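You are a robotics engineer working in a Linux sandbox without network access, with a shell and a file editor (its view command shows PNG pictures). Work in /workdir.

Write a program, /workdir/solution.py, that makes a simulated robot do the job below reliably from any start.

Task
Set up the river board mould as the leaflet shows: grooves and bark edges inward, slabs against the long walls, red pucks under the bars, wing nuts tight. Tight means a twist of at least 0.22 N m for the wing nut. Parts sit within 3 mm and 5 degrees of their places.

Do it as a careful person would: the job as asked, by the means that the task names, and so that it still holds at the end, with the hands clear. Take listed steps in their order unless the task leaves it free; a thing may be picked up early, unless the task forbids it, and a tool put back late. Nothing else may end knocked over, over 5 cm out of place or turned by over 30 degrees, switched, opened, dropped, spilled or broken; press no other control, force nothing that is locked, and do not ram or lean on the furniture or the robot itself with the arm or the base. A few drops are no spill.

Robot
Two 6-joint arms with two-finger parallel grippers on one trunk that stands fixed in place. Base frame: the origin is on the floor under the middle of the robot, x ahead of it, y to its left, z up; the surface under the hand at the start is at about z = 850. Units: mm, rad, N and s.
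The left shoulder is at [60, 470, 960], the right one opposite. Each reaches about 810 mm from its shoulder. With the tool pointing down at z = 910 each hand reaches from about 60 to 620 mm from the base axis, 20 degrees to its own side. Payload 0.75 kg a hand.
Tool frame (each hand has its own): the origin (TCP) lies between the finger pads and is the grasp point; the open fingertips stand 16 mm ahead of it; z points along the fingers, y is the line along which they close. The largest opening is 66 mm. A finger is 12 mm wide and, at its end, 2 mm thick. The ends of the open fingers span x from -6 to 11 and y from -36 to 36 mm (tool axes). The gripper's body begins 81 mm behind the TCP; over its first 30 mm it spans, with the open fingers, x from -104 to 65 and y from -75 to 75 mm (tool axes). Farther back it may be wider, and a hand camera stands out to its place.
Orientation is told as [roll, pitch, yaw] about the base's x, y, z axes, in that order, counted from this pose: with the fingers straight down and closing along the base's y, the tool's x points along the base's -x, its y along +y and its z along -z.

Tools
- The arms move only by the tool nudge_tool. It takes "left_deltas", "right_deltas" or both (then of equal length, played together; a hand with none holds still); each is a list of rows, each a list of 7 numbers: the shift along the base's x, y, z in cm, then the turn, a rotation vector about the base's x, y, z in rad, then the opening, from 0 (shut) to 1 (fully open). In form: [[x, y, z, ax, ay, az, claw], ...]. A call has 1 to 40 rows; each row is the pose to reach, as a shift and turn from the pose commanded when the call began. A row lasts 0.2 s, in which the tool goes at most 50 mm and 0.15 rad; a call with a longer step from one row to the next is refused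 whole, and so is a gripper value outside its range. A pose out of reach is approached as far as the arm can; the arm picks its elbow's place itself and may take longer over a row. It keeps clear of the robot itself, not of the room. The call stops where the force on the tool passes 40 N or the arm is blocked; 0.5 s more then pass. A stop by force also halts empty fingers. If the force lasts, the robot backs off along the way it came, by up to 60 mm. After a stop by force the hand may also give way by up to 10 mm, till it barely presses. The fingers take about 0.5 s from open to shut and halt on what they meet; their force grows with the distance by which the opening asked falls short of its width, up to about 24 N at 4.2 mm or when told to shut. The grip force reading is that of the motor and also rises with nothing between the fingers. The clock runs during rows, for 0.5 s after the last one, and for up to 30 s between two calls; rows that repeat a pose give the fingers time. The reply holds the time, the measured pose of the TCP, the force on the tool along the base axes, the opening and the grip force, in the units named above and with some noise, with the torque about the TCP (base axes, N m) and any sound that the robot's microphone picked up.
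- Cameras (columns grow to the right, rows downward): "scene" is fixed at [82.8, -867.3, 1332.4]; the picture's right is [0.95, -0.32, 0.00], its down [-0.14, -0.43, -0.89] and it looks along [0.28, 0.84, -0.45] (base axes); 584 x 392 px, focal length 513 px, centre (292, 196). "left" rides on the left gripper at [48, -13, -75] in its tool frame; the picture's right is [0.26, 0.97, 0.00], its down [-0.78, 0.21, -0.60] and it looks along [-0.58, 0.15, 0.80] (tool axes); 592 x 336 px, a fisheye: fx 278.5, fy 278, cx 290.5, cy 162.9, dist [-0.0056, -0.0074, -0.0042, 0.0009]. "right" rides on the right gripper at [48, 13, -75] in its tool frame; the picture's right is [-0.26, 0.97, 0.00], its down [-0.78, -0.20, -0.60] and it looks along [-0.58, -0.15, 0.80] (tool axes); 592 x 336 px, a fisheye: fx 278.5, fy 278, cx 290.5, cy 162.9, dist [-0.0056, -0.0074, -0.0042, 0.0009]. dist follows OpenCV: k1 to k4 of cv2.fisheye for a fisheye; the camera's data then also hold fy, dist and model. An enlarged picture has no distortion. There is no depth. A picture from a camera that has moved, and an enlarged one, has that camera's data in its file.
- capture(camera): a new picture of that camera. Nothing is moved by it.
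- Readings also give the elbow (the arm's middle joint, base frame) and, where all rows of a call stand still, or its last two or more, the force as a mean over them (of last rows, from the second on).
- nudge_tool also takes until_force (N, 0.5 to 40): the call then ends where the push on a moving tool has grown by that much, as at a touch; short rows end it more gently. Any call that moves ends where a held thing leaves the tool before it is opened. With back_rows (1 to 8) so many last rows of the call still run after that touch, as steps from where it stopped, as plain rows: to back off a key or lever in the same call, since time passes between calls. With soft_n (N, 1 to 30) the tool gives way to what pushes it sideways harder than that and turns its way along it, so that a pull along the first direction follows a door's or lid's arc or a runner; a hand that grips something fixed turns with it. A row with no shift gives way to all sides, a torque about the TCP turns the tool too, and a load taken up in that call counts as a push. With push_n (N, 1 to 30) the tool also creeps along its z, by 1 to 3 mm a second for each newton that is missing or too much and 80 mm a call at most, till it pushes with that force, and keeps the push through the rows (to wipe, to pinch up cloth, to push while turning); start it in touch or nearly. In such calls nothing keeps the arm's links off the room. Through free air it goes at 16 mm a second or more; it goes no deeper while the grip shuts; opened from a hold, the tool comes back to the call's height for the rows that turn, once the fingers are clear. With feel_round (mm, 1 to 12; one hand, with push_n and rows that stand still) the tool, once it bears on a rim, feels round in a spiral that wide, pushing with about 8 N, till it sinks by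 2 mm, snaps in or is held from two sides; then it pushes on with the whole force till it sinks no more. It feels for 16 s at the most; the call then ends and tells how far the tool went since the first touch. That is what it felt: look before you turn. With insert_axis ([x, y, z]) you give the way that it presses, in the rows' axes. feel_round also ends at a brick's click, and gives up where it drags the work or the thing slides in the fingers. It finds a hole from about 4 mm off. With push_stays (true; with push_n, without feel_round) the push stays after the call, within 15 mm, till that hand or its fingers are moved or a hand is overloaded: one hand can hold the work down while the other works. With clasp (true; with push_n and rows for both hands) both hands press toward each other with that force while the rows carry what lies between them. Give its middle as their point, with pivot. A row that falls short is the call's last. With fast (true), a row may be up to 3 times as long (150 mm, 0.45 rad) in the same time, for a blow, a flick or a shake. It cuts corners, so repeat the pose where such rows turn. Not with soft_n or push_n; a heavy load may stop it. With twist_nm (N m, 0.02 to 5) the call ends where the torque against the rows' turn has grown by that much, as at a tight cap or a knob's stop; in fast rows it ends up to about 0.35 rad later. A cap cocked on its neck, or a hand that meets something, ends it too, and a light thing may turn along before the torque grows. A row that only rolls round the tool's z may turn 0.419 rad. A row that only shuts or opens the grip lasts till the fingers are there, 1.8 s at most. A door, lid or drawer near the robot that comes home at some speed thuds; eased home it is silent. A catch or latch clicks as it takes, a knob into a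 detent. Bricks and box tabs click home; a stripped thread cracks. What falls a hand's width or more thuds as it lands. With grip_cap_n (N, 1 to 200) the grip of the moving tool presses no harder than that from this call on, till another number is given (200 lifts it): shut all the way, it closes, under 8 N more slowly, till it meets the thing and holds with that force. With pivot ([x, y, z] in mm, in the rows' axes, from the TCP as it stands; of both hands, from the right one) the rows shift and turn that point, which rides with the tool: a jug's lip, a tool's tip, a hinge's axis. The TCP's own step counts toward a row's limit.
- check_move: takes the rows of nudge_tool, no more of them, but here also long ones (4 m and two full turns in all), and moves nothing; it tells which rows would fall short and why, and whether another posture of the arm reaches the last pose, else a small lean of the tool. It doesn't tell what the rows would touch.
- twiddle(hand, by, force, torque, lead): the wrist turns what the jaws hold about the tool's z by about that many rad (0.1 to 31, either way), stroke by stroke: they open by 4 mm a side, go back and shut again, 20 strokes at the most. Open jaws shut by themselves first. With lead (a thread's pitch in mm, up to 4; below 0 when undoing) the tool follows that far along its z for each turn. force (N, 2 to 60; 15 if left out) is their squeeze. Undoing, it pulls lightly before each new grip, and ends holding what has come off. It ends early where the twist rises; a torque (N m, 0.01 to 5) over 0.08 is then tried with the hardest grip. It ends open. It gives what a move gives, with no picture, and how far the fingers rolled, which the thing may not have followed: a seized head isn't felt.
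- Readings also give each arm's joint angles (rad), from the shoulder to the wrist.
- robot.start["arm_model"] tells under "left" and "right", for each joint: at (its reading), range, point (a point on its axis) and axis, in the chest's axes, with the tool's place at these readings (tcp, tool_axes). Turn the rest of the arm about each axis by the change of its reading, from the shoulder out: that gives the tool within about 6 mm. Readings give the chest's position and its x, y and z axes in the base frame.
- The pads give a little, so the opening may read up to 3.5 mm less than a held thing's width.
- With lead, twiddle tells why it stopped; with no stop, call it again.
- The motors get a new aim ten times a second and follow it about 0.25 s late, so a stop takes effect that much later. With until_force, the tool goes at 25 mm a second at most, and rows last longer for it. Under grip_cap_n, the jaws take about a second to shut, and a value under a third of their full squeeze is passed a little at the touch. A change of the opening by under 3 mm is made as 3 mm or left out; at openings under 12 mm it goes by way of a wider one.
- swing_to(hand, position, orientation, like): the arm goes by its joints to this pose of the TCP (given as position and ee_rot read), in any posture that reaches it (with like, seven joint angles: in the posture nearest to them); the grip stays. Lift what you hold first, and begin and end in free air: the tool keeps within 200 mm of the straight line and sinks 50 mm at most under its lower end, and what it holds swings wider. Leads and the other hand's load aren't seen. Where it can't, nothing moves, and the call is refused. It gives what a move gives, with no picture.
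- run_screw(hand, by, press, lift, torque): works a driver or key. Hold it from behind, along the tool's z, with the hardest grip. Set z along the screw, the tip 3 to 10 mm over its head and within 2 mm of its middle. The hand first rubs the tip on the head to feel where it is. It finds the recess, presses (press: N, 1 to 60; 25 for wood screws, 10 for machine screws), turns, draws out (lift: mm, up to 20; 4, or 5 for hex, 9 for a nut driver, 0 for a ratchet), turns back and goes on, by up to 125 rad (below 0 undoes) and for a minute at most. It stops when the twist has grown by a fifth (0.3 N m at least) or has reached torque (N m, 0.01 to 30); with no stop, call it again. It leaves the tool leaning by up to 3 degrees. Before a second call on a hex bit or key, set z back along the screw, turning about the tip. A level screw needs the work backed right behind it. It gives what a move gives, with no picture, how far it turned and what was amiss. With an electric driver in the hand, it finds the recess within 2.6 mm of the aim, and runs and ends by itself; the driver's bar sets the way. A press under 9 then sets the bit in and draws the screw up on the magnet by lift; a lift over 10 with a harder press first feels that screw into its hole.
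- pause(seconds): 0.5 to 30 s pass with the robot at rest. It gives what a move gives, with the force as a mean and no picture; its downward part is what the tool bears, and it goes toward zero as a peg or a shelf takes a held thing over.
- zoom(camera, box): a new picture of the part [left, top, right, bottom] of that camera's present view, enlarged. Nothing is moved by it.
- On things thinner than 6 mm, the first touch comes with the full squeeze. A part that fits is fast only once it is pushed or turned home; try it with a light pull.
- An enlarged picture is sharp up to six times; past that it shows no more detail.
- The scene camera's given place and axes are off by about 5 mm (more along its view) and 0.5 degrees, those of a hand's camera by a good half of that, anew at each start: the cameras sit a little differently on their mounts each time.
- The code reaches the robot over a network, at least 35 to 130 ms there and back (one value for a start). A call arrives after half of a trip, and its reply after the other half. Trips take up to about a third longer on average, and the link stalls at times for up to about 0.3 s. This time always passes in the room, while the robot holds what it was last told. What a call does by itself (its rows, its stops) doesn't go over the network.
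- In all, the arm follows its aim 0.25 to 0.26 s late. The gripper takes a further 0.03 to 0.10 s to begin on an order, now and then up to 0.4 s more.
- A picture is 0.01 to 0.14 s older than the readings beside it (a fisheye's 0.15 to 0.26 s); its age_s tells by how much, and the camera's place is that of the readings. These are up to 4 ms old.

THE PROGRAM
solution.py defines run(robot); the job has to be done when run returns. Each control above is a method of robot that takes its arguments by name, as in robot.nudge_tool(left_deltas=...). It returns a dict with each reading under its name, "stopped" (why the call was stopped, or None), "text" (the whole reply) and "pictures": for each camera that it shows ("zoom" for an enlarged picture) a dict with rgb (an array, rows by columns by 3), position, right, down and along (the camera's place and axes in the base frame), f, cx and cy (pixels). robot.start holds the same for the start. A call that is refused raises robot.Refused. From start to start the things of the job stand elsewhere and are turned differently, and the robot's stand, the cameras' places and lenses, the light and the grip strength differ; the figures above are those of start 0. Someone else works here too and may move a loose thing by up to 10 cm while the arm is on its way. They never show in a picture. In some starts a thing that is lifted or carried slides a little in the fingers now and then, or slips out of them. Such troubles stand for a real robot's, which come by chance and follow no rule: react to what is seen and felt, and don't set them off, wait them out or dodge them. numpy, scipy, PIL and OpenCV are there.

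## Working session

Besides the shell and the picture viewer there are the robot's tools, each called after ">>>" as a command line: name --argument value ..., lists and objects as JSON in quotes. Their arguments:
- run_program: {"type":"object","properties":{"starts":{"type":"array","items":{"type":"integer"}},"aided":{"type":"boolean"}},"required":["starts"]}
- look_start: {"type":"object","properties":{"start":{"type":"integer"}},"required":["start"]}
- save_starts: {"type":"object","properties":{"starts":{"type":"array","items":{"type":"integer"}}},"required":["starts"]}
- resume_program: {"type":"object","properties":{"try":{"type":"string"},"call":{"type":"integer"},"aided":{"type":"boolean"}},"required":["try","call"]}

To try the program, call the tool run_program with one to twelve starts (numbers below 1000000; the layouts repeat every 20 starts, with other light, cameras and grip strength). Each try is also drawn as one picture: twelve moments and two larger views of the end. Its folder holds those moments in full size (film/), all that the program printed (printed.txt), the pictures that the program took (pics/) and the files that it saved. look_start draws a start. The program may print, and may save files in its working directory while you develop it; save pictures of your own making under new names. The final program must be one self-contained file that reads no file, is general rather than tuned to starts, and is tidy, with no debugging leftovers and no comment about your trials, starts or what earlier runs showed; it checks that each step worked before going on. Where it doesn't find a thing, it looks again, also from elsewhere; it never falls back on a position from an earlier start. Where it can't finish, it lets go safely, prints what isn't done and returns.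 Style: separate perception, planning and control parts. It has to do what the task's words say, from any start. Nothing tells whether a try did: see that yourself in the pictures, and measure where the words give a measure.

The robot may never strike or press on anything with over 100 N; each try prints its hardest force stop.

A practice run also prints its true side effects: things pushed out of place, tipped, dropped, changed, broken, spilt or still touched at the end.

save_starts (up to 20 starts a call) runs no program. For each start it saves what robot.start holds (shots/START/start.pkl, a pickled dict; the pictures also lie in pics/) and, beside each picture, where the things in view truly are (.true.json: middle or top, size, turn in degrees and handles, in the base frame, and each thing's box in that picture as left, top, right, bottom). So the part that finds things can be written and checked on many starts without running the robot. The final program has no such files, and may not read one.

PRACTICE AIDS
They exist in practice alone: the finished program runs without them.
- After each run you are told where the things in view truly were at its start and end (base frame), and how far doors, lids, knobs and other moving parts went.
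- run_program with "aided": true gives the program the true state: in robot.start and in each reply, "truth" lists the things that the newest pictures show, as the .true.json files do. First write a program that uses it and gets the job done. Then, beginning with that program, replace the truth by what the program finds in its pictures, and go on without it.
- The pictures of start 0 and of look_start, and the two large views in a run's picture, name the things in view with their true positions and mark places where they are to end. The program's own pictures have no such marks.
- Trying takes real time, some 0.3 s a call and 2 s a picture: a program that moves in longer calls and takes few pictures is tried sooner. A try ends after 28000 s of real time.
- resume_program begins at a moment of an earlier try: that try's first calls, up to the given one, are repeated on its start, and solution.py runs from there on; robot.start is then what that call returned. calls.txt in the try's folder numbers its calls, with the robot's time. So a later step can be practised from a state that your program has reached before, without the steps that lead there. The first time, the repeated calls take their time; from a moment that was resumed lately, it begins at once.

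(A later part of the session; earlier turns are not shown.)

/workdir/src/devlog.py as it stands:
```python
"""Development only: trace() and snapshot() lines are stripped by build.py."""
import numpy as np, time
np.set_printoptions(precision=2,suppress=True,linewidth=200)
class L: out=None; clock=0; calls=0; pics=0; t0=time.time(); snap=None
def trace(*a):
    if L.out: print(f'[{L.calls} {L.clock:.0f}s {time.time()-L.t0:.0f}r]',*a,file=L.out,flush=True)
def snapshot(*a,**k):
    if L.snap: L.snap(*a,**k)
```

View /workdir/tmp/a.png

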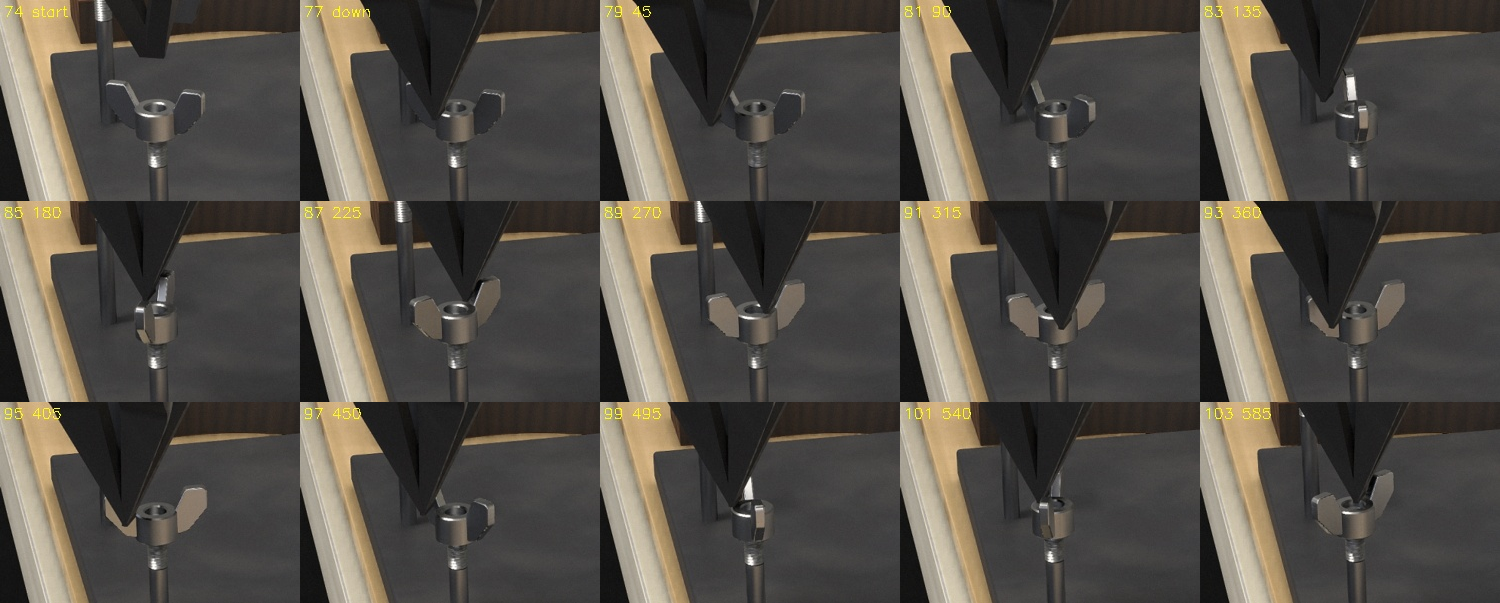

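```bash
cd /workdir; ls; wc -l src/*.py *.py; cat src/a_geometry.py src/b_shapes.py
```

```text
__pycache__
ba.py
dev.py
exp.py
harness.py
mont.py
pics
runs
shots
solution.py
src
start0
tmp
viz.py
   97 src/a_geometry.py
  161 src/b_shapes.py
  156 src/c_parts.py
  277 src/d_vision.py
    8 src/devlog.py
  100 src/e_arm.py
  207 src/f_scene.py
  244 src/g_search.py
   28 src/h_space.py
  118 src/j_motion.py
   62 src/k_survey.py
   45 ba.py
   45 dev.py
   27 exp.py
   45 harness.py
   12 mont.py
   13 solution.py
   16 viz.py
 1661 total
import functools
import itertools

import cv2
import numpy as np
from scipy.linalg import block_diag
from scipy.spatial import ConvexHull
from scipy.spatial.transform import Rotation
from devlog import trace, snapshot

# ======================================================================================
# Geometry: poses are 4 x 4 matrices, lengths are mm, angles are rad
# ======================================================================================

EX, EY, EZ = np.eye(3)
TOOL_DOWN = np.diag([-1.0, 1.0, -1.0])
DEG = np.pi / 180


def norm(v):
    return float(np.linalg.norm(v))


def unit(v):
    v = np.asarray(v, float)
    return v / np.maximum(np.linalg.norm(v, axis=-1, keepdims=True), 1e-12)


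def wrap(angle, period=2 * np.pi):
    return (angle + period / 2) % period - period / 2


def rot(vector):
    return cv2.Rodrigues(np.asarray(vector, float))[0]


def rot_z(angle):
    return rot([0.0, 0.0, angle])


def rotvec(R):
    return Rotation.from_matrix(R).as_rotvec()


def rot_between(a, b):
    """The smallest rotation that takes direction a to direction b."""
    axis = np.cross(a, b)
    return rot(unit(axis) * np.arctan2(norm(axis), np.dot(a, b)))


def angle_between(a, b):
    return float(np.arctan2(norm(np.cross(a, b)), np.dot(a, b)))


def pose(position=(0, 0, 0), R=None):
    T = np.eye(4)
    T[:3, 3] = position
    if R is not None:
        T[:3, :3] = R
    return T


def inv(T):
    return pose(-T[:3, :3].T @ T[:3, 3], T[:3, :3].T)


def apply(T, points):
    return np.asarray(points, float) @ T[:3, :3].T + T[:3, 3]


def shifted(T, shift):
    return pose(T[:3, 3] + shift, T[:3, :3])


def turned(T, R, pivot):
    return pose(R @ (T[:3, 3] - pivot) + pivot, R @ T[:3, :3])


def stepped(T, step):
    """T moved by a step: a shift of its origin and a turn about it, in base axes."""
    return pose(T[:3, 3] + step[:3], rot(step[3:]) @ T[:3, :3])


def step_between(A, B):
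    return np.r_[B[:3, 3] - A[:3, 3], rotvec(B[:3, :3] @ A[:3, :3].T)]


def blend(A, B, share):
    return stepped(A, step_between(A, B) * share)


def heading(direction):
    return float(np.arctan2(direction[1], direction[0]))


def level(angle):
    return np.array([np.cos(angle), np.sin(angle), 0.0])
from a_geometry import *
# ======================================================================================
# Shapes: the edges that a camera can see, and convex solids that hide what lies behind
# ======================================================================================


class Solid:
    """A convex solid, held as planes (normals . x <= offsets) and as corners."""

    def __init__(self, corners):
        hull = ConvexHull(corners)
        planes = hull.equations
        _, first = np.unique(np.round(planes, 2) + 0.0, axis=0, return_index=True)
        self.normals, self.offsets = planes[first, :3], -planes[first, 3]
        self.corners = np.asarray(corners, float)[hull.vertices]
        self.centre = self.corners.mean(0)
        self.radius = np.linalg.norm(self.corners - self.centre, axis=1).max()

    def hides(self, eye, points, margin):
        """Which points lie behind the solid, grown by margin, as seen from eye."""
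        rays = points - eye
        length = np.linalg.norm(rays, axis=1)
        along = np.clip(rays @ (self.centre - eye) / length ** 2, 0, 1)
        miss = np.linalg.norm(eye + along[:, None] * rays - self.centre, axis=1)
        near = np.flatnonzero(miss < self.radius + abs(margin))
        hidden = np.zeros(len(points), bool)
        if len(near):
            rate = rays[near] @ self.normals.T
            room = self.offsets + margin - self.normals @ eye
            at = room / np.where(np.abs(rate) < 1e-9, 1e-9, rate)
            enter = np.where(rate < 0, at, 0).max(1)
            leave = np.where(rate >= 0, at, np.inf).min(1)
            hidden[near] = (enter < leave) & (enter < 1)
        return hidden

    def edge_points(self, spacing):
        """The corners, and points along the edges between them."""
        on_plane = (np.abs(self.corners @ self.normals.T - self.offsets) < 0.3).astype(int)
        points = [self.corners]
        for i, j in np.argwhere(np.triu(on_plane @ on_plane.T >= 2, 1)):
            count = int(norm(self.corners[i] - self.corners[j]) / spacing) + 2
            points.append(np.linspace(self.corners[i], self.corners[j], count)[1:-1])
        return np.vstack(points)

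    def distance(self, points):
        """A lower bound of each point's distance from the solid, negative inside."""
        return (points @ self.normals.T - self.offsets).max(-1)


def box_corners(x, y, z):
    return np.array(list(itertools.product(x, y, z)), float)


def circle(radius, count, centre=(0, 0)):
    angles = (np.arange(count) + 0.5) * 2 * np.pi / count
    return np.c_[np.cos(angles), np.sin(angles)] * radius + centre


def extruded(outline, z0, z1):
    return np.vstack([np.c_[outline, np.full(len(outline), z)] for z in (z0, z1)])


class Shape:
    """Edges are sampled: each sample has a point, a tangent, the normals of its two faces
    and the look of the material that it bounds. The sides of a shiny shape mirror what it stands
    on, so only the edges of its upward faces show."""

    def __init__(self, spacing, shiny=False):
        self.spacing, self.shiny = spacing, shiny
        self.samples = np.zeros((0, 13))
        self.shafts = []
        self.solids = []

    def _add(self, points, tangents, face, other, look):
        columns = [np.broadcast_to(c, points.shape) for c in (points, tangents, face, other)]
        self.samples = np.vstack([self.samples, np.c_[np.hstack(columns), np.full(len(points), look)]])

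    def line(self, a, b, face, other, look, count=None):
        a, b = np.asarray(a, float), np.asarray(b, float)
        count = count or max(2, round(norm(b - a) / self.spacing))
        share = (np.arange(count) + 0.5) / count
        self._add(a + share[:, None] * (b - a), unit(b - a), face, other, look)

    def rim(self, centre, radius, up, look, hole=False, count=28):
        """A round edge on a flat face whose normal is up (1 or -1) times z."""
        radial = np.c_[circle(1, count), np.zeros(count)]
        self._add(centre + radius * radial, np.cross(EZ, radial), up * EZ, -radial if hole else radial, look)

    def shaft(self, centre, radius, z0, z1, look):
        self.shafts.append((np.asarray(centre, float), radius, z0, z1, look))

    def cylinder(self, centre, radius, z0, z1):
        self.solids.append(Solid(extruded(circle(radius, 14, centre), z0, z1)))

    def prism(self, outline, z0, z1, look, frame=np.eye(4), skip=(), faces=(1, -1), uprights=True):
        """The edges of an anticlockwise outline, drawn out from z0 to z1."""
        R, outline = frame[:3, :3], np.asarray(outline, float)
        sides = np.roll(outline, -1, 0) - outline
        outward = unit(np.c_[sides[:, 1], -sides[:, 0], np.zeros(len(sides))])
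        for i, a in enumerate(outline):
            if i in skip:
                continue
            for up in faces:
                ends = apply(frame, [[*p, z1 if up > 0 else z0] for p in (a, a + sides[i])])
                self.line(*ends, R @ EZ * up, R @ outward[i], look)
            if uprights and np.cross(outward[i - 1], outward[i])[2] > 0.5:
                self.line(*apply(frame, [[*a, z0], [*a, z1]]), R @ outward[i - 1], R @ outward[i], look)

    def seen_from(self, eye, up=EZ):
        """Points, tangents, outward directions, looks and outline flags of the edges facing eye."""
        points, tangents, face, other = (self.samples[:, i:i + 3] for i in (0, 3, 6, 9))
        sight = unit(eye - points)
        a, b = (face * sight).sum(1), (other * sight).sum(1)
        swap = (a <= 0.05)[:, None]
        inner, outer = np.where(swap, other, face), np.where(swap, face, other)
        outward = outer - inner * (outer * inner).sum(1, keepdims=True)
        facing = ((a > 0.1) & ((face @ up > 0.35) | (not self.shiny))) | ((b > 0.1) & ((other @ up > 0.35) | (not self.shiny)))
        parts = [np.c_[points, tangents, outward, self.samples[:, 12], np.minimum(a, b) <= 0.05][facing]]
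        for centre, radius, z0, z1, look in self.shafts:
            towards = eye[:2] - centre
            if norm(towards) < 2 * radius:
                continue
            count = max(3, round((z1 - z0) / min(self.spacing, 2.0)))
            heights = z0 + (np.arange(count) + 0.5) / count * (z1 - z0)
            for side in (-1, 1):
                radial = level(heading(towards) + side * np.arccos(radius / norm(towards)))
                parts.append(np.c_[np.tile(centre + radius * radial[:2], (count, 1)), heights,
                                   np.tile([*EZ, *radial, look, 1], (count, 1))])
        return np.vstack(parts)

    def corners(self):
        return np.vstack([solid.corners for solid in self.solids])

    def cloud(self):
        return np.vstack([points for solid in self.solids for points in (solid.edge_points(7.0), solid.centre)])

    def centre(self):
        return (self.corners.min(0) + self.corners.max(0)) / 2

    def radius(self):
        return np.linalg.norm(self.corners - self.centre, axis=1).max()


def rectangle(length, width):
    return np.array([[-1, -1], [1, -1], [1, 1], [-1, 1]]) * [length / 2, width / 2]


def clearance(a, b, enough=20.0):
    """The gap between two bodies, or enough if it is wider than that."""
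    gap = enough
    if norm(apply(a.T, a.shape.centre) - apply(b.T, b.shape.centre)) < a.shape.radius + b.shape.radius + enough:
        for one, other in ((a, b), (b, a)):
            points, corners = apply(inv(other.T) @ one.T, one.shape.cloud), other.shape.corners
            points = points[((points > corners.min(0) - gap) & (points < corners.max(0) + gap)).all(1)]
            if len(points):
                gap = min(gap, *(solid.distance(points).min() for solid in other.shape.solids))
    return gap
```

```bash
cd /workdir; cat src/c_parts.py src/e_arm.py
```

```text
from b_shapes import *
# ======================================================================================
# The kit. In the mould's frame the origin is the middle of the plate's top, x runs along
# the long walls and y points away from the robot. A part's origin is the middle of its foot.
# ======================================================================================

ANY, DARK, WHITE, METAL, RED, HOLE, WALNUT, ASH = range(8)

TABLE_Z, BOARD_THICKNESS, PLATE_HEIGHT = 850.0, 12.0, 17.0
BOARD = ((-490.0, 490.0), (-110.0, 240.0))
PLATE = (340.0, 210.0, 15.0)
STUD_X, STUD_Y, STUD_TOP, STUD_RADIUS = 80.0, 87.5, 74.0, 3.9
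STUDS = [np.array([x, y, STUD_TOP]) for y in (STUD_Y, -STUD_Y) for x in (-STUD_X, STUD_X)]
LONG_WALL = (340.0, 25.0, 40.0)
GROOVE = (139.5, 160.5, 6.5)
END_WALL = (162.0, 20.0, 40.0)
SLAB_LENGTH, SLAB_HEIGHT, SLAB_BACK = 278.0, 25.0, 23.5
ASH_WIDTHS = [55.6, 56.4, 56.5, 54.5, 50.3, 46.9, 43.9, 43.6, 44.1, 44.5, 43.8, 41.5, 39.1, 38.6, 40.3, 43.2, 46.2, 49.5, 52.3, 52.3, 50.5]
WALNUT_WIDTHS = [39.8, 43.5, 46.9, 50.1, 51.9, 51.6, 50.6, 50.8, 52.0, 53.6, 54.5, 53.2, 49.7, 46.5, 43.1, 40.3, 39.6, 40.7, 41.9, 41.7, 40.5]
BAR = (209.6, 27.6, 16.0)
PUCK_RADIUS, PUCK_HEIGHT, PUCK_Y = 14.9, 14.0, 53.5
WASHER_RADIUS, WASHER_HEIGHT = 11.85, 2.0
HUB_RADIUS, HUB_HEIGHT, WING_THICKNESS = 8.0, 11.7, 3.3
WING = [(7.0, 1.4), (12.5, 2.8), (20.35, 12.1), (20.2, 20.4), (12.5, 20.3), (7.0, 10.5)]


def plate_shape(size=PLATE, top=STUD_TOP, sx=STUD_X, sy=STUD_Y, radius=STUD_RADIUS, face=2.85, inset=0.3):
    shape = Shape(5.0)
    length, width, height = size
    shape.prism(rectangle(length, width), -height, -inset, DARK, uprights=False)
    shape.solids.append(Solid(extruded(rectangle(length, width), -height, -inset)))
    for x, y in itertools.product((-sx, sx), (-sy, sy)):
        shape.shaft((x, y), radius, 10, top - 20, ANY)
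        shape.shaft((x, y), radius, top - 18, top - 1.5, METAL)
        shape.rim((x, y, top), face, 1, ANY, count=20)
        shape.cylinder((x, y), radius, 0, top - 1)
    return shape


def long_wall_shape(size=LONG_WALL, groove=GROOVE, hole=4.45, sx=STUD_X):
    """The grooves are on the +y side."""
    shape = Shape(4.0)
    (x, y), height, (a, b, depth) = (size[0] / 2, size[1] / 2), size[2], groove
    shape.prism([(-x, -y), (x, -y), (x, y), (b, y), (b, y - depth), (a, y - depth), (a, y),
                 (-a, y), (-a, y - depth), (-b, y - depth), (-b, y), (-x, y)], 0, height, WHITE)
    for side in (-1, 1):
        shape.rim((side * sx, 0, height), hole, 1, HOLE, hole=True, count=20)
    for xs, ys in (((-x, x), (-y, y - depth)), ((-a, a), (0, y)), ((b, x), (0, y)), ((-x, -b), (0, y))):
        shape.solids.append(Solid(box_corners(xs, ys, (0, height))))
    return shape


def block_shape(size, look):
    shape = Shape(3.0)
    shape.prism(rectangle(*size[:2]), 0, size[2], look)
    shape.solids.append(Solid(extruded(rectangle(*size[:2]), 0, size[2])))
    return shape


def bar_shape(size=BAR, hole=4.9, sy=STUD_Y):
    shape = block_shape(size, METAL)
    for side in (-1, 1):
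        shape.rim((side * sy, 0, size[2]), hole, 1, HOLE, hole=True, count=20)
    return shape


def slab_shape(widths, length=SLAB_LENGTH, height=SLAB_HEIGHT):
    """The sawn edge is at y = -SLAB_BACK and the bark on the +y side."""
    shape = Shape(3.5)
    bark = np.c_[np.linspace(-length / 2, length / 2, len(widths)), np.array(widths) - SLAB_BACK]
    shape.prism(np.vstack([bark[[0, -1]] * [1, 0] - [0, SLAB_BACK], bark[::-1]]), 0, height, ANY)
    for i in range(0, len(bark) - 1, 4):
        piece = bark[i:i + 5]
        shape.solids.append(Solid(extruded(np.vstack([piece, piece[[0, -1]] * [1, 0] - [0, SLAB_BACK]]), 0, height)))
    return shape


def disc_shape(radius, height, look, bore=None):
    shape = Shape(2.0)
    shape.rim((0, 0, height), radius, 1, look, count=40)
    shape.rim((0, 0, 0), radius, -1, look, count=40)
    if bore:
        shape.rim((0, 0, height), bore, 1, HOLE, hole=True, count=20)
    else:
        shape.shaft((0, 0), radius, 0, height, look)
    shape.cylinder((0, 0), radius, 0, height)
    return shape


def nut_shape(radius=HUB_RADIUS, height=HUB_HEIGHT, wing=WING, thickness=WING_THICKNESS, bore=4.9):
    """The wings lie along x."""
    shape = Shape(1.2, shiny=True)
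    shape.rim((0, 0, height), radius, 1, METAL, count=32)
    shape.rim((0, 0, height), bore, 1, ANY, hole=True, count=20)
    shape.rim((0, 0, 0), radius, -1, METAL, count=32)
    shape.cylinder((0, 0), radius, 0, height)
    for turn in (0, np.pi):
        frame = pose(R=rot_z(turn) @ rot(EX * np.pi / 2))
        shape.prism(wing, -thickness / 2, thickness / 2, METAL, frame, skip=(len(wing) - 1,))
        shape.solids.append(Solid(apply(frame, extruded(np.array(wing), -thickness / 2, thickness / 2))))
    return shape


UPRIGHT, ON_SIDE = np.eye(3), rot(EX * np.pi / 2)


class Kind:
    """A sort of part. It is sought with its foot at the given heights over the board, and its
    shape repeats after a turn by period about its z."""

    def __init__(self, name, shape, look, count, mass, period, heights=(0,), rests=(UPRIGHT,)):
        self.name, self.shape, self.look, self.count, self.mass = name, shape, look, count, mass
        self.period, self.heights, self.rests = period, heights, rests

    def resting(self, R, z):
        """The pose in which the part, turned by R, stands on the level z with its middle at x = y = 0."""
        return pose([*-(R @ self.shape.centre)[:2], z - (self.shape.corners @ R[2]).min()], R)


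BASE_PLATE = Kind('plate', plate_shape(), DARK, 1, 0, np.pi)
LONG = Kind('long wall', long_wall_shape(), WHITE, 2, 0.32, 2 * np.pi)
END = Kind('end wall', block_shape(END_WALL, WHITE), WHITE, 2, 0.12, np.pi, (0, -BOARD_THICKNESS / 2, -BOARD_THICKNESS),
           (UPRIGHT, ON_SIDE))
ASH_SLAB = Kind('ash slab', slab_shape(ASH_WIDTHS), ASH, 1, 0.22, 2 * np.pi)
WALNUT_SLAB = Kind('walnut slab', slab_shape(WALNUT_WIDTHS), WALNUT, 1, 0.21, 2 * np.pi)
PUCK = Kind('puck', disc_shape(PUCK_RADIUS, PUCK_HEIGHT, RED), RED, 4, 0.01, 0)
CLAMP = Kind('bar', bar_shape(), METAL, 2, 0.25, np.pi)
WASHER = Kind('washer', disc_shape(WASHER_RADIUS, WASHER_HEIGHT, METAL, 4.4), METAL, 4, 0.006, 0, (8, 0))
NUT = Kind('wing nut', nut_shape(), METAL, 4, 0.025, np.pi, rests=(UPRIGHT, ON_SIDE))

# The gripper, in the tool's frame. A finger is a wedge that touches with its tip.
TIP = np.array([3.8, 0.0, 16.0])
FULL_OPENING = 66.0
GRIPPER_BODY = [box_corners((-30, 24), (-77, 77), (-108, -80)), box_corners((-42, 18), (-24, 24), (-160, -100)),
                np.vstack([box_corners((-115, -68), (-24, 24), (-135, -102)), box_corners((-60, -30), (-24, 24), (-155, -125))]),
                box_corners((-28, 28), (-38, 38), (-230, -150))]


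@functools.lru_cache(maxsize=None)
def gripper_shape(opening):
    shape = Shape(1.5)
    for side in (-1, 1):
        def points(rows):
            return np.array([(x, side * (opening / 2 + y), z) for x, y, z in rows])

        tip = points([(8.8, -0.15, 16), (-1.25, -0.15, 16), (8.8, 1.8, 16), (-1.25, 1.8, 16)])
        root = points([(17.7, 4.3, -29), (-17.35, 4.3, -29), (17.7, 21.55, -29), (-17.35, 21.55, -29)])
        inner, outer = unit([0, -side * 45, -4.45]), unit([0, side * 45, 19.75])
        shape.line(tip[0], tip[1], inner, EZ, DARK)
        shape.line(tip[1], root[1], inner, unit([-45, 0, 16.1]), DARK)
        shape.line(tip[2], root[2], unit([45, 0, 8.9]), outer, DARK)
        knuckle = points([(x, y, z) for x, z in ((17.7, -29), (-17.35, -29), (27, -47), (27, -57), (-30, -55),
                                                 (18, -82), (-26, -82)) for y in (4.3, 27)])
        shape.solids += [Solid(np.vstack([tip, root])), Solid(knuckle)]
    shape.solids += [Solid(corners) for corners in GRIPPER_BODY]
    return shape
from d_vision import *
# ======================================================================================
# Arm kinematics. Joint angles are told in one convention for both arms: waist, shoulder
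# and elbow (positive pitches down), forearm roll, wrist pitch, wrist roll.
# ======================================================================================

JOINTS = [0, 1, 3, 4, 5, 6]
JOINT_AXES = [2, 1, 1, 0, 1, 0]
FLANGE = rot(-EY * np.pi / 2) @ TOOL_DOWN
LEAST_BEND = 0.27


def axis_turns(axis, angles):
    """Rotation matrices about x, y or z (axis 0, 1 or 2) for an array of angles."""
    R = np.zeros((*np.shape(angles), 3, 3))
    i, j = (axis + 1) % 3, (axis + 2) % 3
    R[..., axis, axis] = 1
    R[..., i, i] = R[..., j, j] = np.cos(angles)
    R[..., j, i] = np.sin(angles)
    R[..., i, j] = -R[..., j, i]
    return R


def pose_from_readings(readings, hand):
    return pose(readings[hand + '_position'],
                Rotation.from_euler('xyz', readings[hand + '_ee_rot']).as_matrix() @ TOOL_DOWN)


def pose_from_picture(picture):
    axes = np.c_[picture['right'], picture['down'], picture['along']]
    return pose(picture['position'], Rotation.from_matrix(axes).as_matrix())


class Chain:
    """An arm as its readings tell it: two links and a spherical wrist."""

    def __init__(self, start, hand):
        model, self.hand = start['arm_model'][hand], hand
        chest = pose(start['chest position'], np.array(start['chest axes']).T)
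        points = apply(chest, np.array(model['point'])[JOINTS])
        tool = chest @ pose(model['tcp'], Rotation.from_matrix(np.array(model['tool_axes']).T).as_matrix())
        self.shoulder = points[1]
        self.lengths = [0, norm(points[2] - points[1]), norm(points[4] - points[2]), 0, 0, norm(tool[:3, 3] - points[4])]
        self.home, self.read_home = self.inverse(tool), np.array(model['at'])[JOINTS]
        axes = np.array(model['axis'])[JOINTS] @ chest[:3, :3].T
        self.signs = np.sign((self.frames(self.home)[2] * axes).sum(1))
        self.limits = np.sort(self.converted(np.array(model['range'])[JOINTS].T), 0)
        self.limits[0, 2], self.limits[0, 4] = LEAST_BEND, 0.2

    def converted(self, read):
        return self.home + self.signs * (read - self.read_home)

    def frames(self, angles):
        """The tool's pose, and each joint's point and axis."""
        R, at, points, axes = np.eye(3), np.broadcast_to(self.shoulder, (*angles.shape[:-1], 3)), [], []
        for i, (axis, length) in enumerate(zip(JOINT_AXES, self.lengths)):
            R = R @ axis_turns(axis, angles[..., i])
            points.append(at)
            axes.append(R[..., axis])
            at = at + R[..., 0] * length
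        T = np.tile(np.eye(4), (*angles.shape[:-1], 1, 1))
        T[..., :3, :3], T[..., :3, 3] = R @ FLANGE, at
        return T, np.stack(points, -2), np.stack(axes, -2)

    def forward(self, angles):
        return self.frames(angles)[0]

    def jacobian(self, angles):
        T, points, axes = self.frames(angles)
        return np.c_[np.cross(axes, T[:3, 3] - points), axes].T

    def wrist(self, T):
        """The wrist's place relative to the shoulder."""
        return T[..., :3, 3] - self.lengths[5] * T[..., :3, 2] - self.shoulder

    def inverse(self, T):
        """Joint angles for tool poses. Out of reach the elbow's bend is negative."""
        upper, fore = self.lengths[1:3]
        wrist = self.wrist(T)
        cosine = ((wrist ** 2).sum(-1) - upper ** 2 - fore ** 2) / (2 * upper * fore)
        bend = np.arccos(np.clip(cosine, -1, 1))
        waist = np.arctan2(wrist[..., 1], wrist[..., 0])
        shoulder = -np.arctan2(wrist[..., 2], np.hypot(wrist[..., 0], wrist[..., 1])) \
            - np.arctan2(fore * np.sin(bend), upper + fore * np.cos(bend))
        R = np.swapaxes(axis_turns(2, waist) @ axis_turns(1, shoulder + bend), -1, -2) @ T[..., :3, :3] @ FLANGE.T
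        return np.stack([waist, shoulder, np.where(cosine > 1, 1 - cosine, bend),
                         np.arctan2(R[..., 1, 0], -R[..., 2, 0]), np.arccos(np.clip(R[..., 0, 0], -1, 1)),
                         np.arctan2(R[..., 0, 1], R[..., 0, 2])], -1)

    def room(self, angles):
        """How far the joint nearest to its limit is from it."""
        return np.minimum(angles - self.limits[0], self.limits[1] - angles).min(-1)

    def angles_from(self, readings):
        """The joint angles that agree best with the joint readings and the tool's pose."""
        angles = self.converted(np.array(readings[self.hand + '_joint angles'])[JOINTS])
        weights = np.repeat([1 / 0.1, 1 / 0.001], 3)
        rates = self.jacobian(angles) * weights[:, None]
        misses = step_between(self.forward(angles), pose_from_readings(readings, self.hand)) * weights
        return angles + np.linalg.solve(rates.T @ rates + np.eye(6) / 0.0007 ** 2, rates.T @ misses)
```

```bash
cd /workdir; cat src/d_vision.py
```

```text
from c_parts import *
# ======================================================================================
# Perception 1: fitting shapes to the edges in pictures
# ======================================================================================


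GAMMA = 2.0


class Frame:
    """Something with a pose that a fit may change: a camera or a body."""

    def __init__(self, T):
        self.T = np.array(T, float)


class Body(Frame):
    def __init__(self, name, shape, T, margin=-0.3):
        super().__init__(T)
        self.name, self.shape, self.margin = name, shape, margin

    @property
    def at(self):
        return self.T[:3, 3]


class View:
    """An undistorted picture. Its screens are the robot's own bodies that may stand in the way."""

    def __init__(self, picture, camera, screens=()):
        self.camera, self.screens = camera, list(screens)
        self.image = cv2.GaussianBlur(picture['rgb'].astype(np.float32), (0, 0), 0.7)
        self.focal, self.centre = picture['f'], np.array([picture['cx'], picture['cy']]) - 0.5
        self.size = np.array(self.image.shape[1::-1])

    @property
    def eye(self):
        return self.camera.T[:3, 3]

    def project(self, points):
        """Pixels and depths of points in the base frame."""
        local = (points - self.eye) @ self.camera.T[:3, :3]
        return local[..., :2] / np.maximum(local[..., 2:], 1e-3) * self.focal + self.centre, local[..., 2]

    def rays(self, pixels):
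        flat = (np.asarray(pixels, float) - self.centre) / self.focal
        return np.concatenate([flat, np.ones_like(flat[..., :1])], -1) @ self.camera.T[:3, :3].T

    def on_level(self, pixels, z):
        rays = self.rays(pixels)
        return self.eye + rays * (z - self.eye[2]) / np.minimum(rays[..., 2:], -1e-3)

    def shows(self, points, border=3):
        pixels, depth = self.project(points)
        return (depth > 15) & ((pixels > border) & (pixels < self.size - 1 - border)).all(-1)

    def hidden(self, points, bodies=()):
        hidden = np.zeros(len(points), bool)
        for body in [*bodies, *self.screens]:
            back = inv(body.T)
            eye, local = apply(back, self.eye), apply(back, points)
            for solid in body.shape.solids:
                hidden |= solid.hides(eye, local, body.margin)
        return hidden

    def colours(self, pixels):
        pixels = np.asarray(pixels, np.float32)
        return cv2.remap(self.image, pixels[..., 0], pixels[..., 1], cv2.INTER_LINEAR,
                         borderMode=cv2.BORDER_REPLICATE)


def ramp(value, low, high, least=0.0):
    return np.clip((value - low) / (high - low), least, 1)


def warmth(rgb):
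    """About 0 for grey and white things and 0.2 or more for the wooden board."""
    return (rgb[..., 0] - rgb[..., 2]) / (rgb[..., 0] + rgb[..., 2] + 20)


def redness(rgb):
    return (rgb[..., 0] - rgb[..., 1]) / (rgb[..., 0] + rgb[..., 1] + 20)


def plausibility(looks, outline, inside, outside):
    """How well the colours on the two sides of each candidate edge suit the material."""
    rise = functools.partial(ramp, least=0.15)
    contrast = np.log((inside.mean(-1) + 8) / (outside.mean(-1) + 8))
    grey = rise(-warmth(inside), -0.22, -0.12)
    rules = {DARK: np.where(outline, rise(-contrast, -0.1, 0.3), 0.15) * grey,
             WHITE: grey * rise(inside.mean(-1), 35, 70),
             METAL: np.maximum(grey, 0.5),
             RED: rise(redness(inside), 0.15, 0.3) * np.where(outline, rise(-redness(outside), -0.4, -0.2), 0.4),
             HOLE: grey * rise(contrast, -0.3, 0.1)}
    result = np.ones(inside.shape[:-1])
    for look, value in rules.items():
        result = np.where(looks == look, value, result)
    return result


class Edges:
    """The visible edge samples of some bodies in one view, and the picture's edges near them."""

    CANDIDATES = 5

    def __init__(self, view, bodies, others=(), gap=5.0):
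        self.view, self.bodies = view, list(bodies)
        rows = [self._facing(view, body, index, gap) for index, body in enumerate(self.bodies)]
        rows = np.vstack([np.zeros((0, 13)), *rows])
        world = self._world(rows[:, 0].astype(int), rows[:, 1:4])
        rows = rows[~view.hidden(world, {*self.bodies, *others})] if len(rows) else rows
        self.owner, self.local = rows[:, 0].astype(int), rows[:, 1:4]
        self.pixels, self.normals = rows[:, 4:6], rows[:, 6:8]
        self.looks, self.outline, self.tangents = rows[:, 8], rows[:, 9] > 0.5, rows[:, 10:]

    @staticmethod
    def _facing(view, body, index, gap):
        seen = body.shape.seen_from(apply(inv(body.T), view.eye), body.T[2, :3])
        seen = seen[view.shows(apply(body.T, seen[:, :3]))]
        pixels, ahead, out = (view.project(apply(body.T, seen[:, :3] + 0.1 * step))[0]
                              for step in (0, seen[:, 3:6], seen[:, 6:9]))
        normals = unit((ahead - pixels)[:, ::-1] * [1, -1])
        normals *= np.where((normals * (out - pixels)).sum(1) < 0, -1, 1)[:, None]
        cells = np.c_[np.round(pixels / gap), np.round(normals * 1.3)]
        keep = np.sort(np.unique(cells, axis=0, return_index=True)[1])
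        return np.c_[np.full(len(seen), index), seen[:, :3], pixels, normals, seen[:, 9:], seen[:, 3:6]][keep]

    def _world(self, owner, local):
        poses = np.array([body.T for body in self.bodies]).reshape(-1, 4, 4)[owner]
        return np.einsum('nij,nj->ni', poses[:, :3, :3], local) + poses[:, :3, 3]

    def __len__(self):
        return len(self.owner)

    @property
    def points(self):
        return self._world(self.owner, self.local)

    def search(self, reach):
        """Find the candidate edges within reach pixels along each sample's normal."""
        offsets = np.arange(-int(reach) - 3, int(reach) + 4)
        along = self.normals[:, ::-1] * [1, -1]
        lines = self.pixels[:, None] + offsets[:, None] * self.normals[:, None]
        strips = np.array([self.view.colours(lines + side * along[:, None]) for side in (-2, 0, 2)])
        colours = strips.mean(0)
        light = colours ** GAMMA
        across = np.linalg.norm(light[:, 2:] - light[:, :-2], axis=-1)
        low, mid, high = across[:, 1:-3], across[:, 2:-2], across[:, 3:-1]
        step = np.linalg.norm(np.sqrt(colours[:, 4:-2] + 10) - np.sqrt(colours[:, 2:-4] + 10), axis=-1) ** 2
        slant = np.linalg.norm(np.sqrt(strips[2] + 10) - np.sqrt(strips[0] + 10), axis=-1)[:, 3:-3] ** 2
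        strength = step / (step + 0.25) * step / (step + slant + 1e-6) * ((mid >= low) & (mid > high))
        strength *= plausibility(self.looks[:, None], self.outline[:, None], colours[:, :-6], colours[:, 6:])
        place = offsets[3:-3] + 0.5 * (low - high) / np.minimum(low - 2 * mid + high, -1e-6)
        best = np.argsort(-strength, 1)[:, :self.CANDIDATES]
        self.strength = np.take_along_axis(strength, best, 1)
        self.found = np.where(self.strength > 0, np.take_along_axis(place, best, 1), 0)

    def linearised(self, frames):
        """Each sample's present offset along its normal, and its rates against the frames' steps."""
        view, points = self.view, self.points
        pixels, depth = view.project(points)
        flat = (pixels - view.centre) / view.focal
        push = np.c_[self.normals, -(self.normals * flat).sum(1)] @ view.camera.T[:3, :3].T
        push *= (view.focal / depth)[:, None]
        rates = np.zeros((len(self), 6 * len(frames)))
        for i, frame in enumerate(frames):
            if frame is view.camera:
                sign = -np.ones(len(self))
            elif frame in self.bodies:
                sign = self.owner == self.bodies.index(frame)
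            else:
                continue
            rates[:, 6 * i:6 * i + 6] = np.c_[push, np.cross(points - frame.T[:3, 3], push)] * sign[:, None]
        return ((pixels - self.pixels) * self.normals).sum(1), rates

    def matched(self, offsets, width):
        """The best candidate's distance from each sample, and its weight."""
        misses = self.found - offsets[:, None]
        weights = self.strength / (1 + (misses / width) ** 2) ** 2
        best = weights.argmax(1)[:, None]
        return np.take_along_axis(misses, best, 1)[:, 0], np.take_along_axis(weights, best, 1)[:, 0]


def spread(shift, turn):
    """A covariance of steps, from the standard deviations of shift (mm) and turn (degrees)."""
    return np.diag(np.r_[np.broadcast_to(shift, 3), np.broadcast_to(turn, 3) * DEG] ** 2)


def lever(origin, new_origin):
    """Takes a step that is told about one origin to the same step told about another."""
    matrix = np.eye(6)
    matrix[:3, 3:] = np.cross(np.eye(3), np.asarray(new_origin) - origin).T
    return matrix


def own_axes(T):
    """Takes a step that is told in the axes of T to the same step in base axes."""
    return block_diag(T[:3, :3], T[:3, :3])


class Fit:
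    """Moves the free frames, within their joint covariance, until the bodies' edges lie on the
    edges in the views. The other bodies only hide things."""

    def __init__(self, views, bodies, frames, covariance, others=(), gap=5.0):
        self.views, self.bodies, self.others, self.gap = views, list(bodies), list(others), gap
        self.frames, self.covariance = list(frames), covariance
        self.priors = [frame.T.copy() for frame in self.frames]
        self.information = self.stiffness = np.linalg.inv(covariance)
        self.edges = []

    def _sample(self, reach=None):
        self.edges = [e for e in (Edges(v, self.bodies, self.others, self.gap) for v in self.views) if len(e)]
        for edges in self.edges:
            rates = edges.linearised(self.frames)[1]
            expected = np.sqrt(np.einsum('ij,jk,ik->i', rates, self.covariance, rates))
            edges.search(reach or np.clip(2.5 * np.percentile(expected, 80), 6, 70))

    def strayed(self):
        return np.concatenate([step_between(T, frame.T) for T, frame in zip(self.priors, self.frames)])

    def _move(self, steps):
        for frame, step in zip(self.frames, steps.reshape(-1, 6)):
            frame.T = stepped(frame.T, step)

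    def hunt(self, tries=700):
        """A wide search by annealed random steps, for starts that are many pixels off."""
        self._sample()
        if not self.edges:
            return self
        rates = np.vstack([e.linearised(self.frames)[1] for e in self.edges])
        found, strength = (np.vstack([getattr(e, name) for e in self.edges]) for name in ('found', 'strength'))
        random = np.random.default_rng(0)
        some = random.permutation(len(rates))[:400]
        rates, found, strength = rates[some], found[some], strength[some]
        grid, strayed = np.arange(-80, 81), self.strayed()
        steps = random.multivariate_normal(-strayed, self.covariance, 2 * tries)
        steps[0] = 0
        scatter = np.median(np.std(steps @ rates.T, 0))
        for width in np.geomspace(max(scatter / 3, 1.6), 1.5, 7):
            table = (strength[..., None] / (1 + ((grid - found[..., None]) / width) ** 2)).max(1)
            table -= table[:, 60:101].mean(1, keepdims=True) * 0.5
            at = np.clip(np.rint(steps @ rates.T).astype(int) + 80, 0, 160)
            cost = np.einsum('ij,jk,ik->i', steps + strayed, self.stiffness, steps + strayed)
            scores = table[np.arange(len(rates)), at].mean(1) - 0.002 * cost
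            elite = steps[np.argsort(-scores)[:tries // 16]]
            jitter = np.linalg.inv(self.stiffness * 2 + rates.T @ rates / len(rates) * (3 / width ** 2))
            steps = np.vstack([elite, np.repeat(elite, 15, 0)
                               + random.multivariate_normal(np.zeros(len(jitter)), jitter, 15 * len(elite))])
        self._move(elite[0])
        return self

    def settle(self, widths=(3.0, 1.5, 1.0)):
        """Robust least squares on the nearest edges."""
        for width in widths:
            self._sample(max(4, 2.5 * width))
            for _ in range(5):
                self.information, pull = self.stiffness.copy(), -self.stiffness @ self.strayed()
                for edges in self.edges:
                    offsets, rates = edges.linearised(self.frames)
                    misses, weights = edges.matched(offsets, width)
                    weights = weights / (2 * width) ** 2
                    self.information += rates.T @ (rates * weights[:, None])
                    pull += rates.T @ (weights * misses)
                self._move(np.linalg.solve(self.information, pull))
        return self

    def uncertainty(self, frame):
        i = 6 * self.frames.index(frame)
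        return np.linalg.inv(self.information)[i:i + 6, i:i + 6]

    def support(self, body=None):
        """The share of the visible samples that found their edge, and their number."""
        hits = [e.matched(e.linearised([])[0], 1.5)[1][[body in (None, e.bodies[i]) for i in e.owner]]
                for e in self.edges]
        hits = np.concatenate(hits) if hits else np.zeros(0)
        return (float(np.minimum(hits / 0.5, 1).mean()) if len(hits) else 0.0), len(hits)
```

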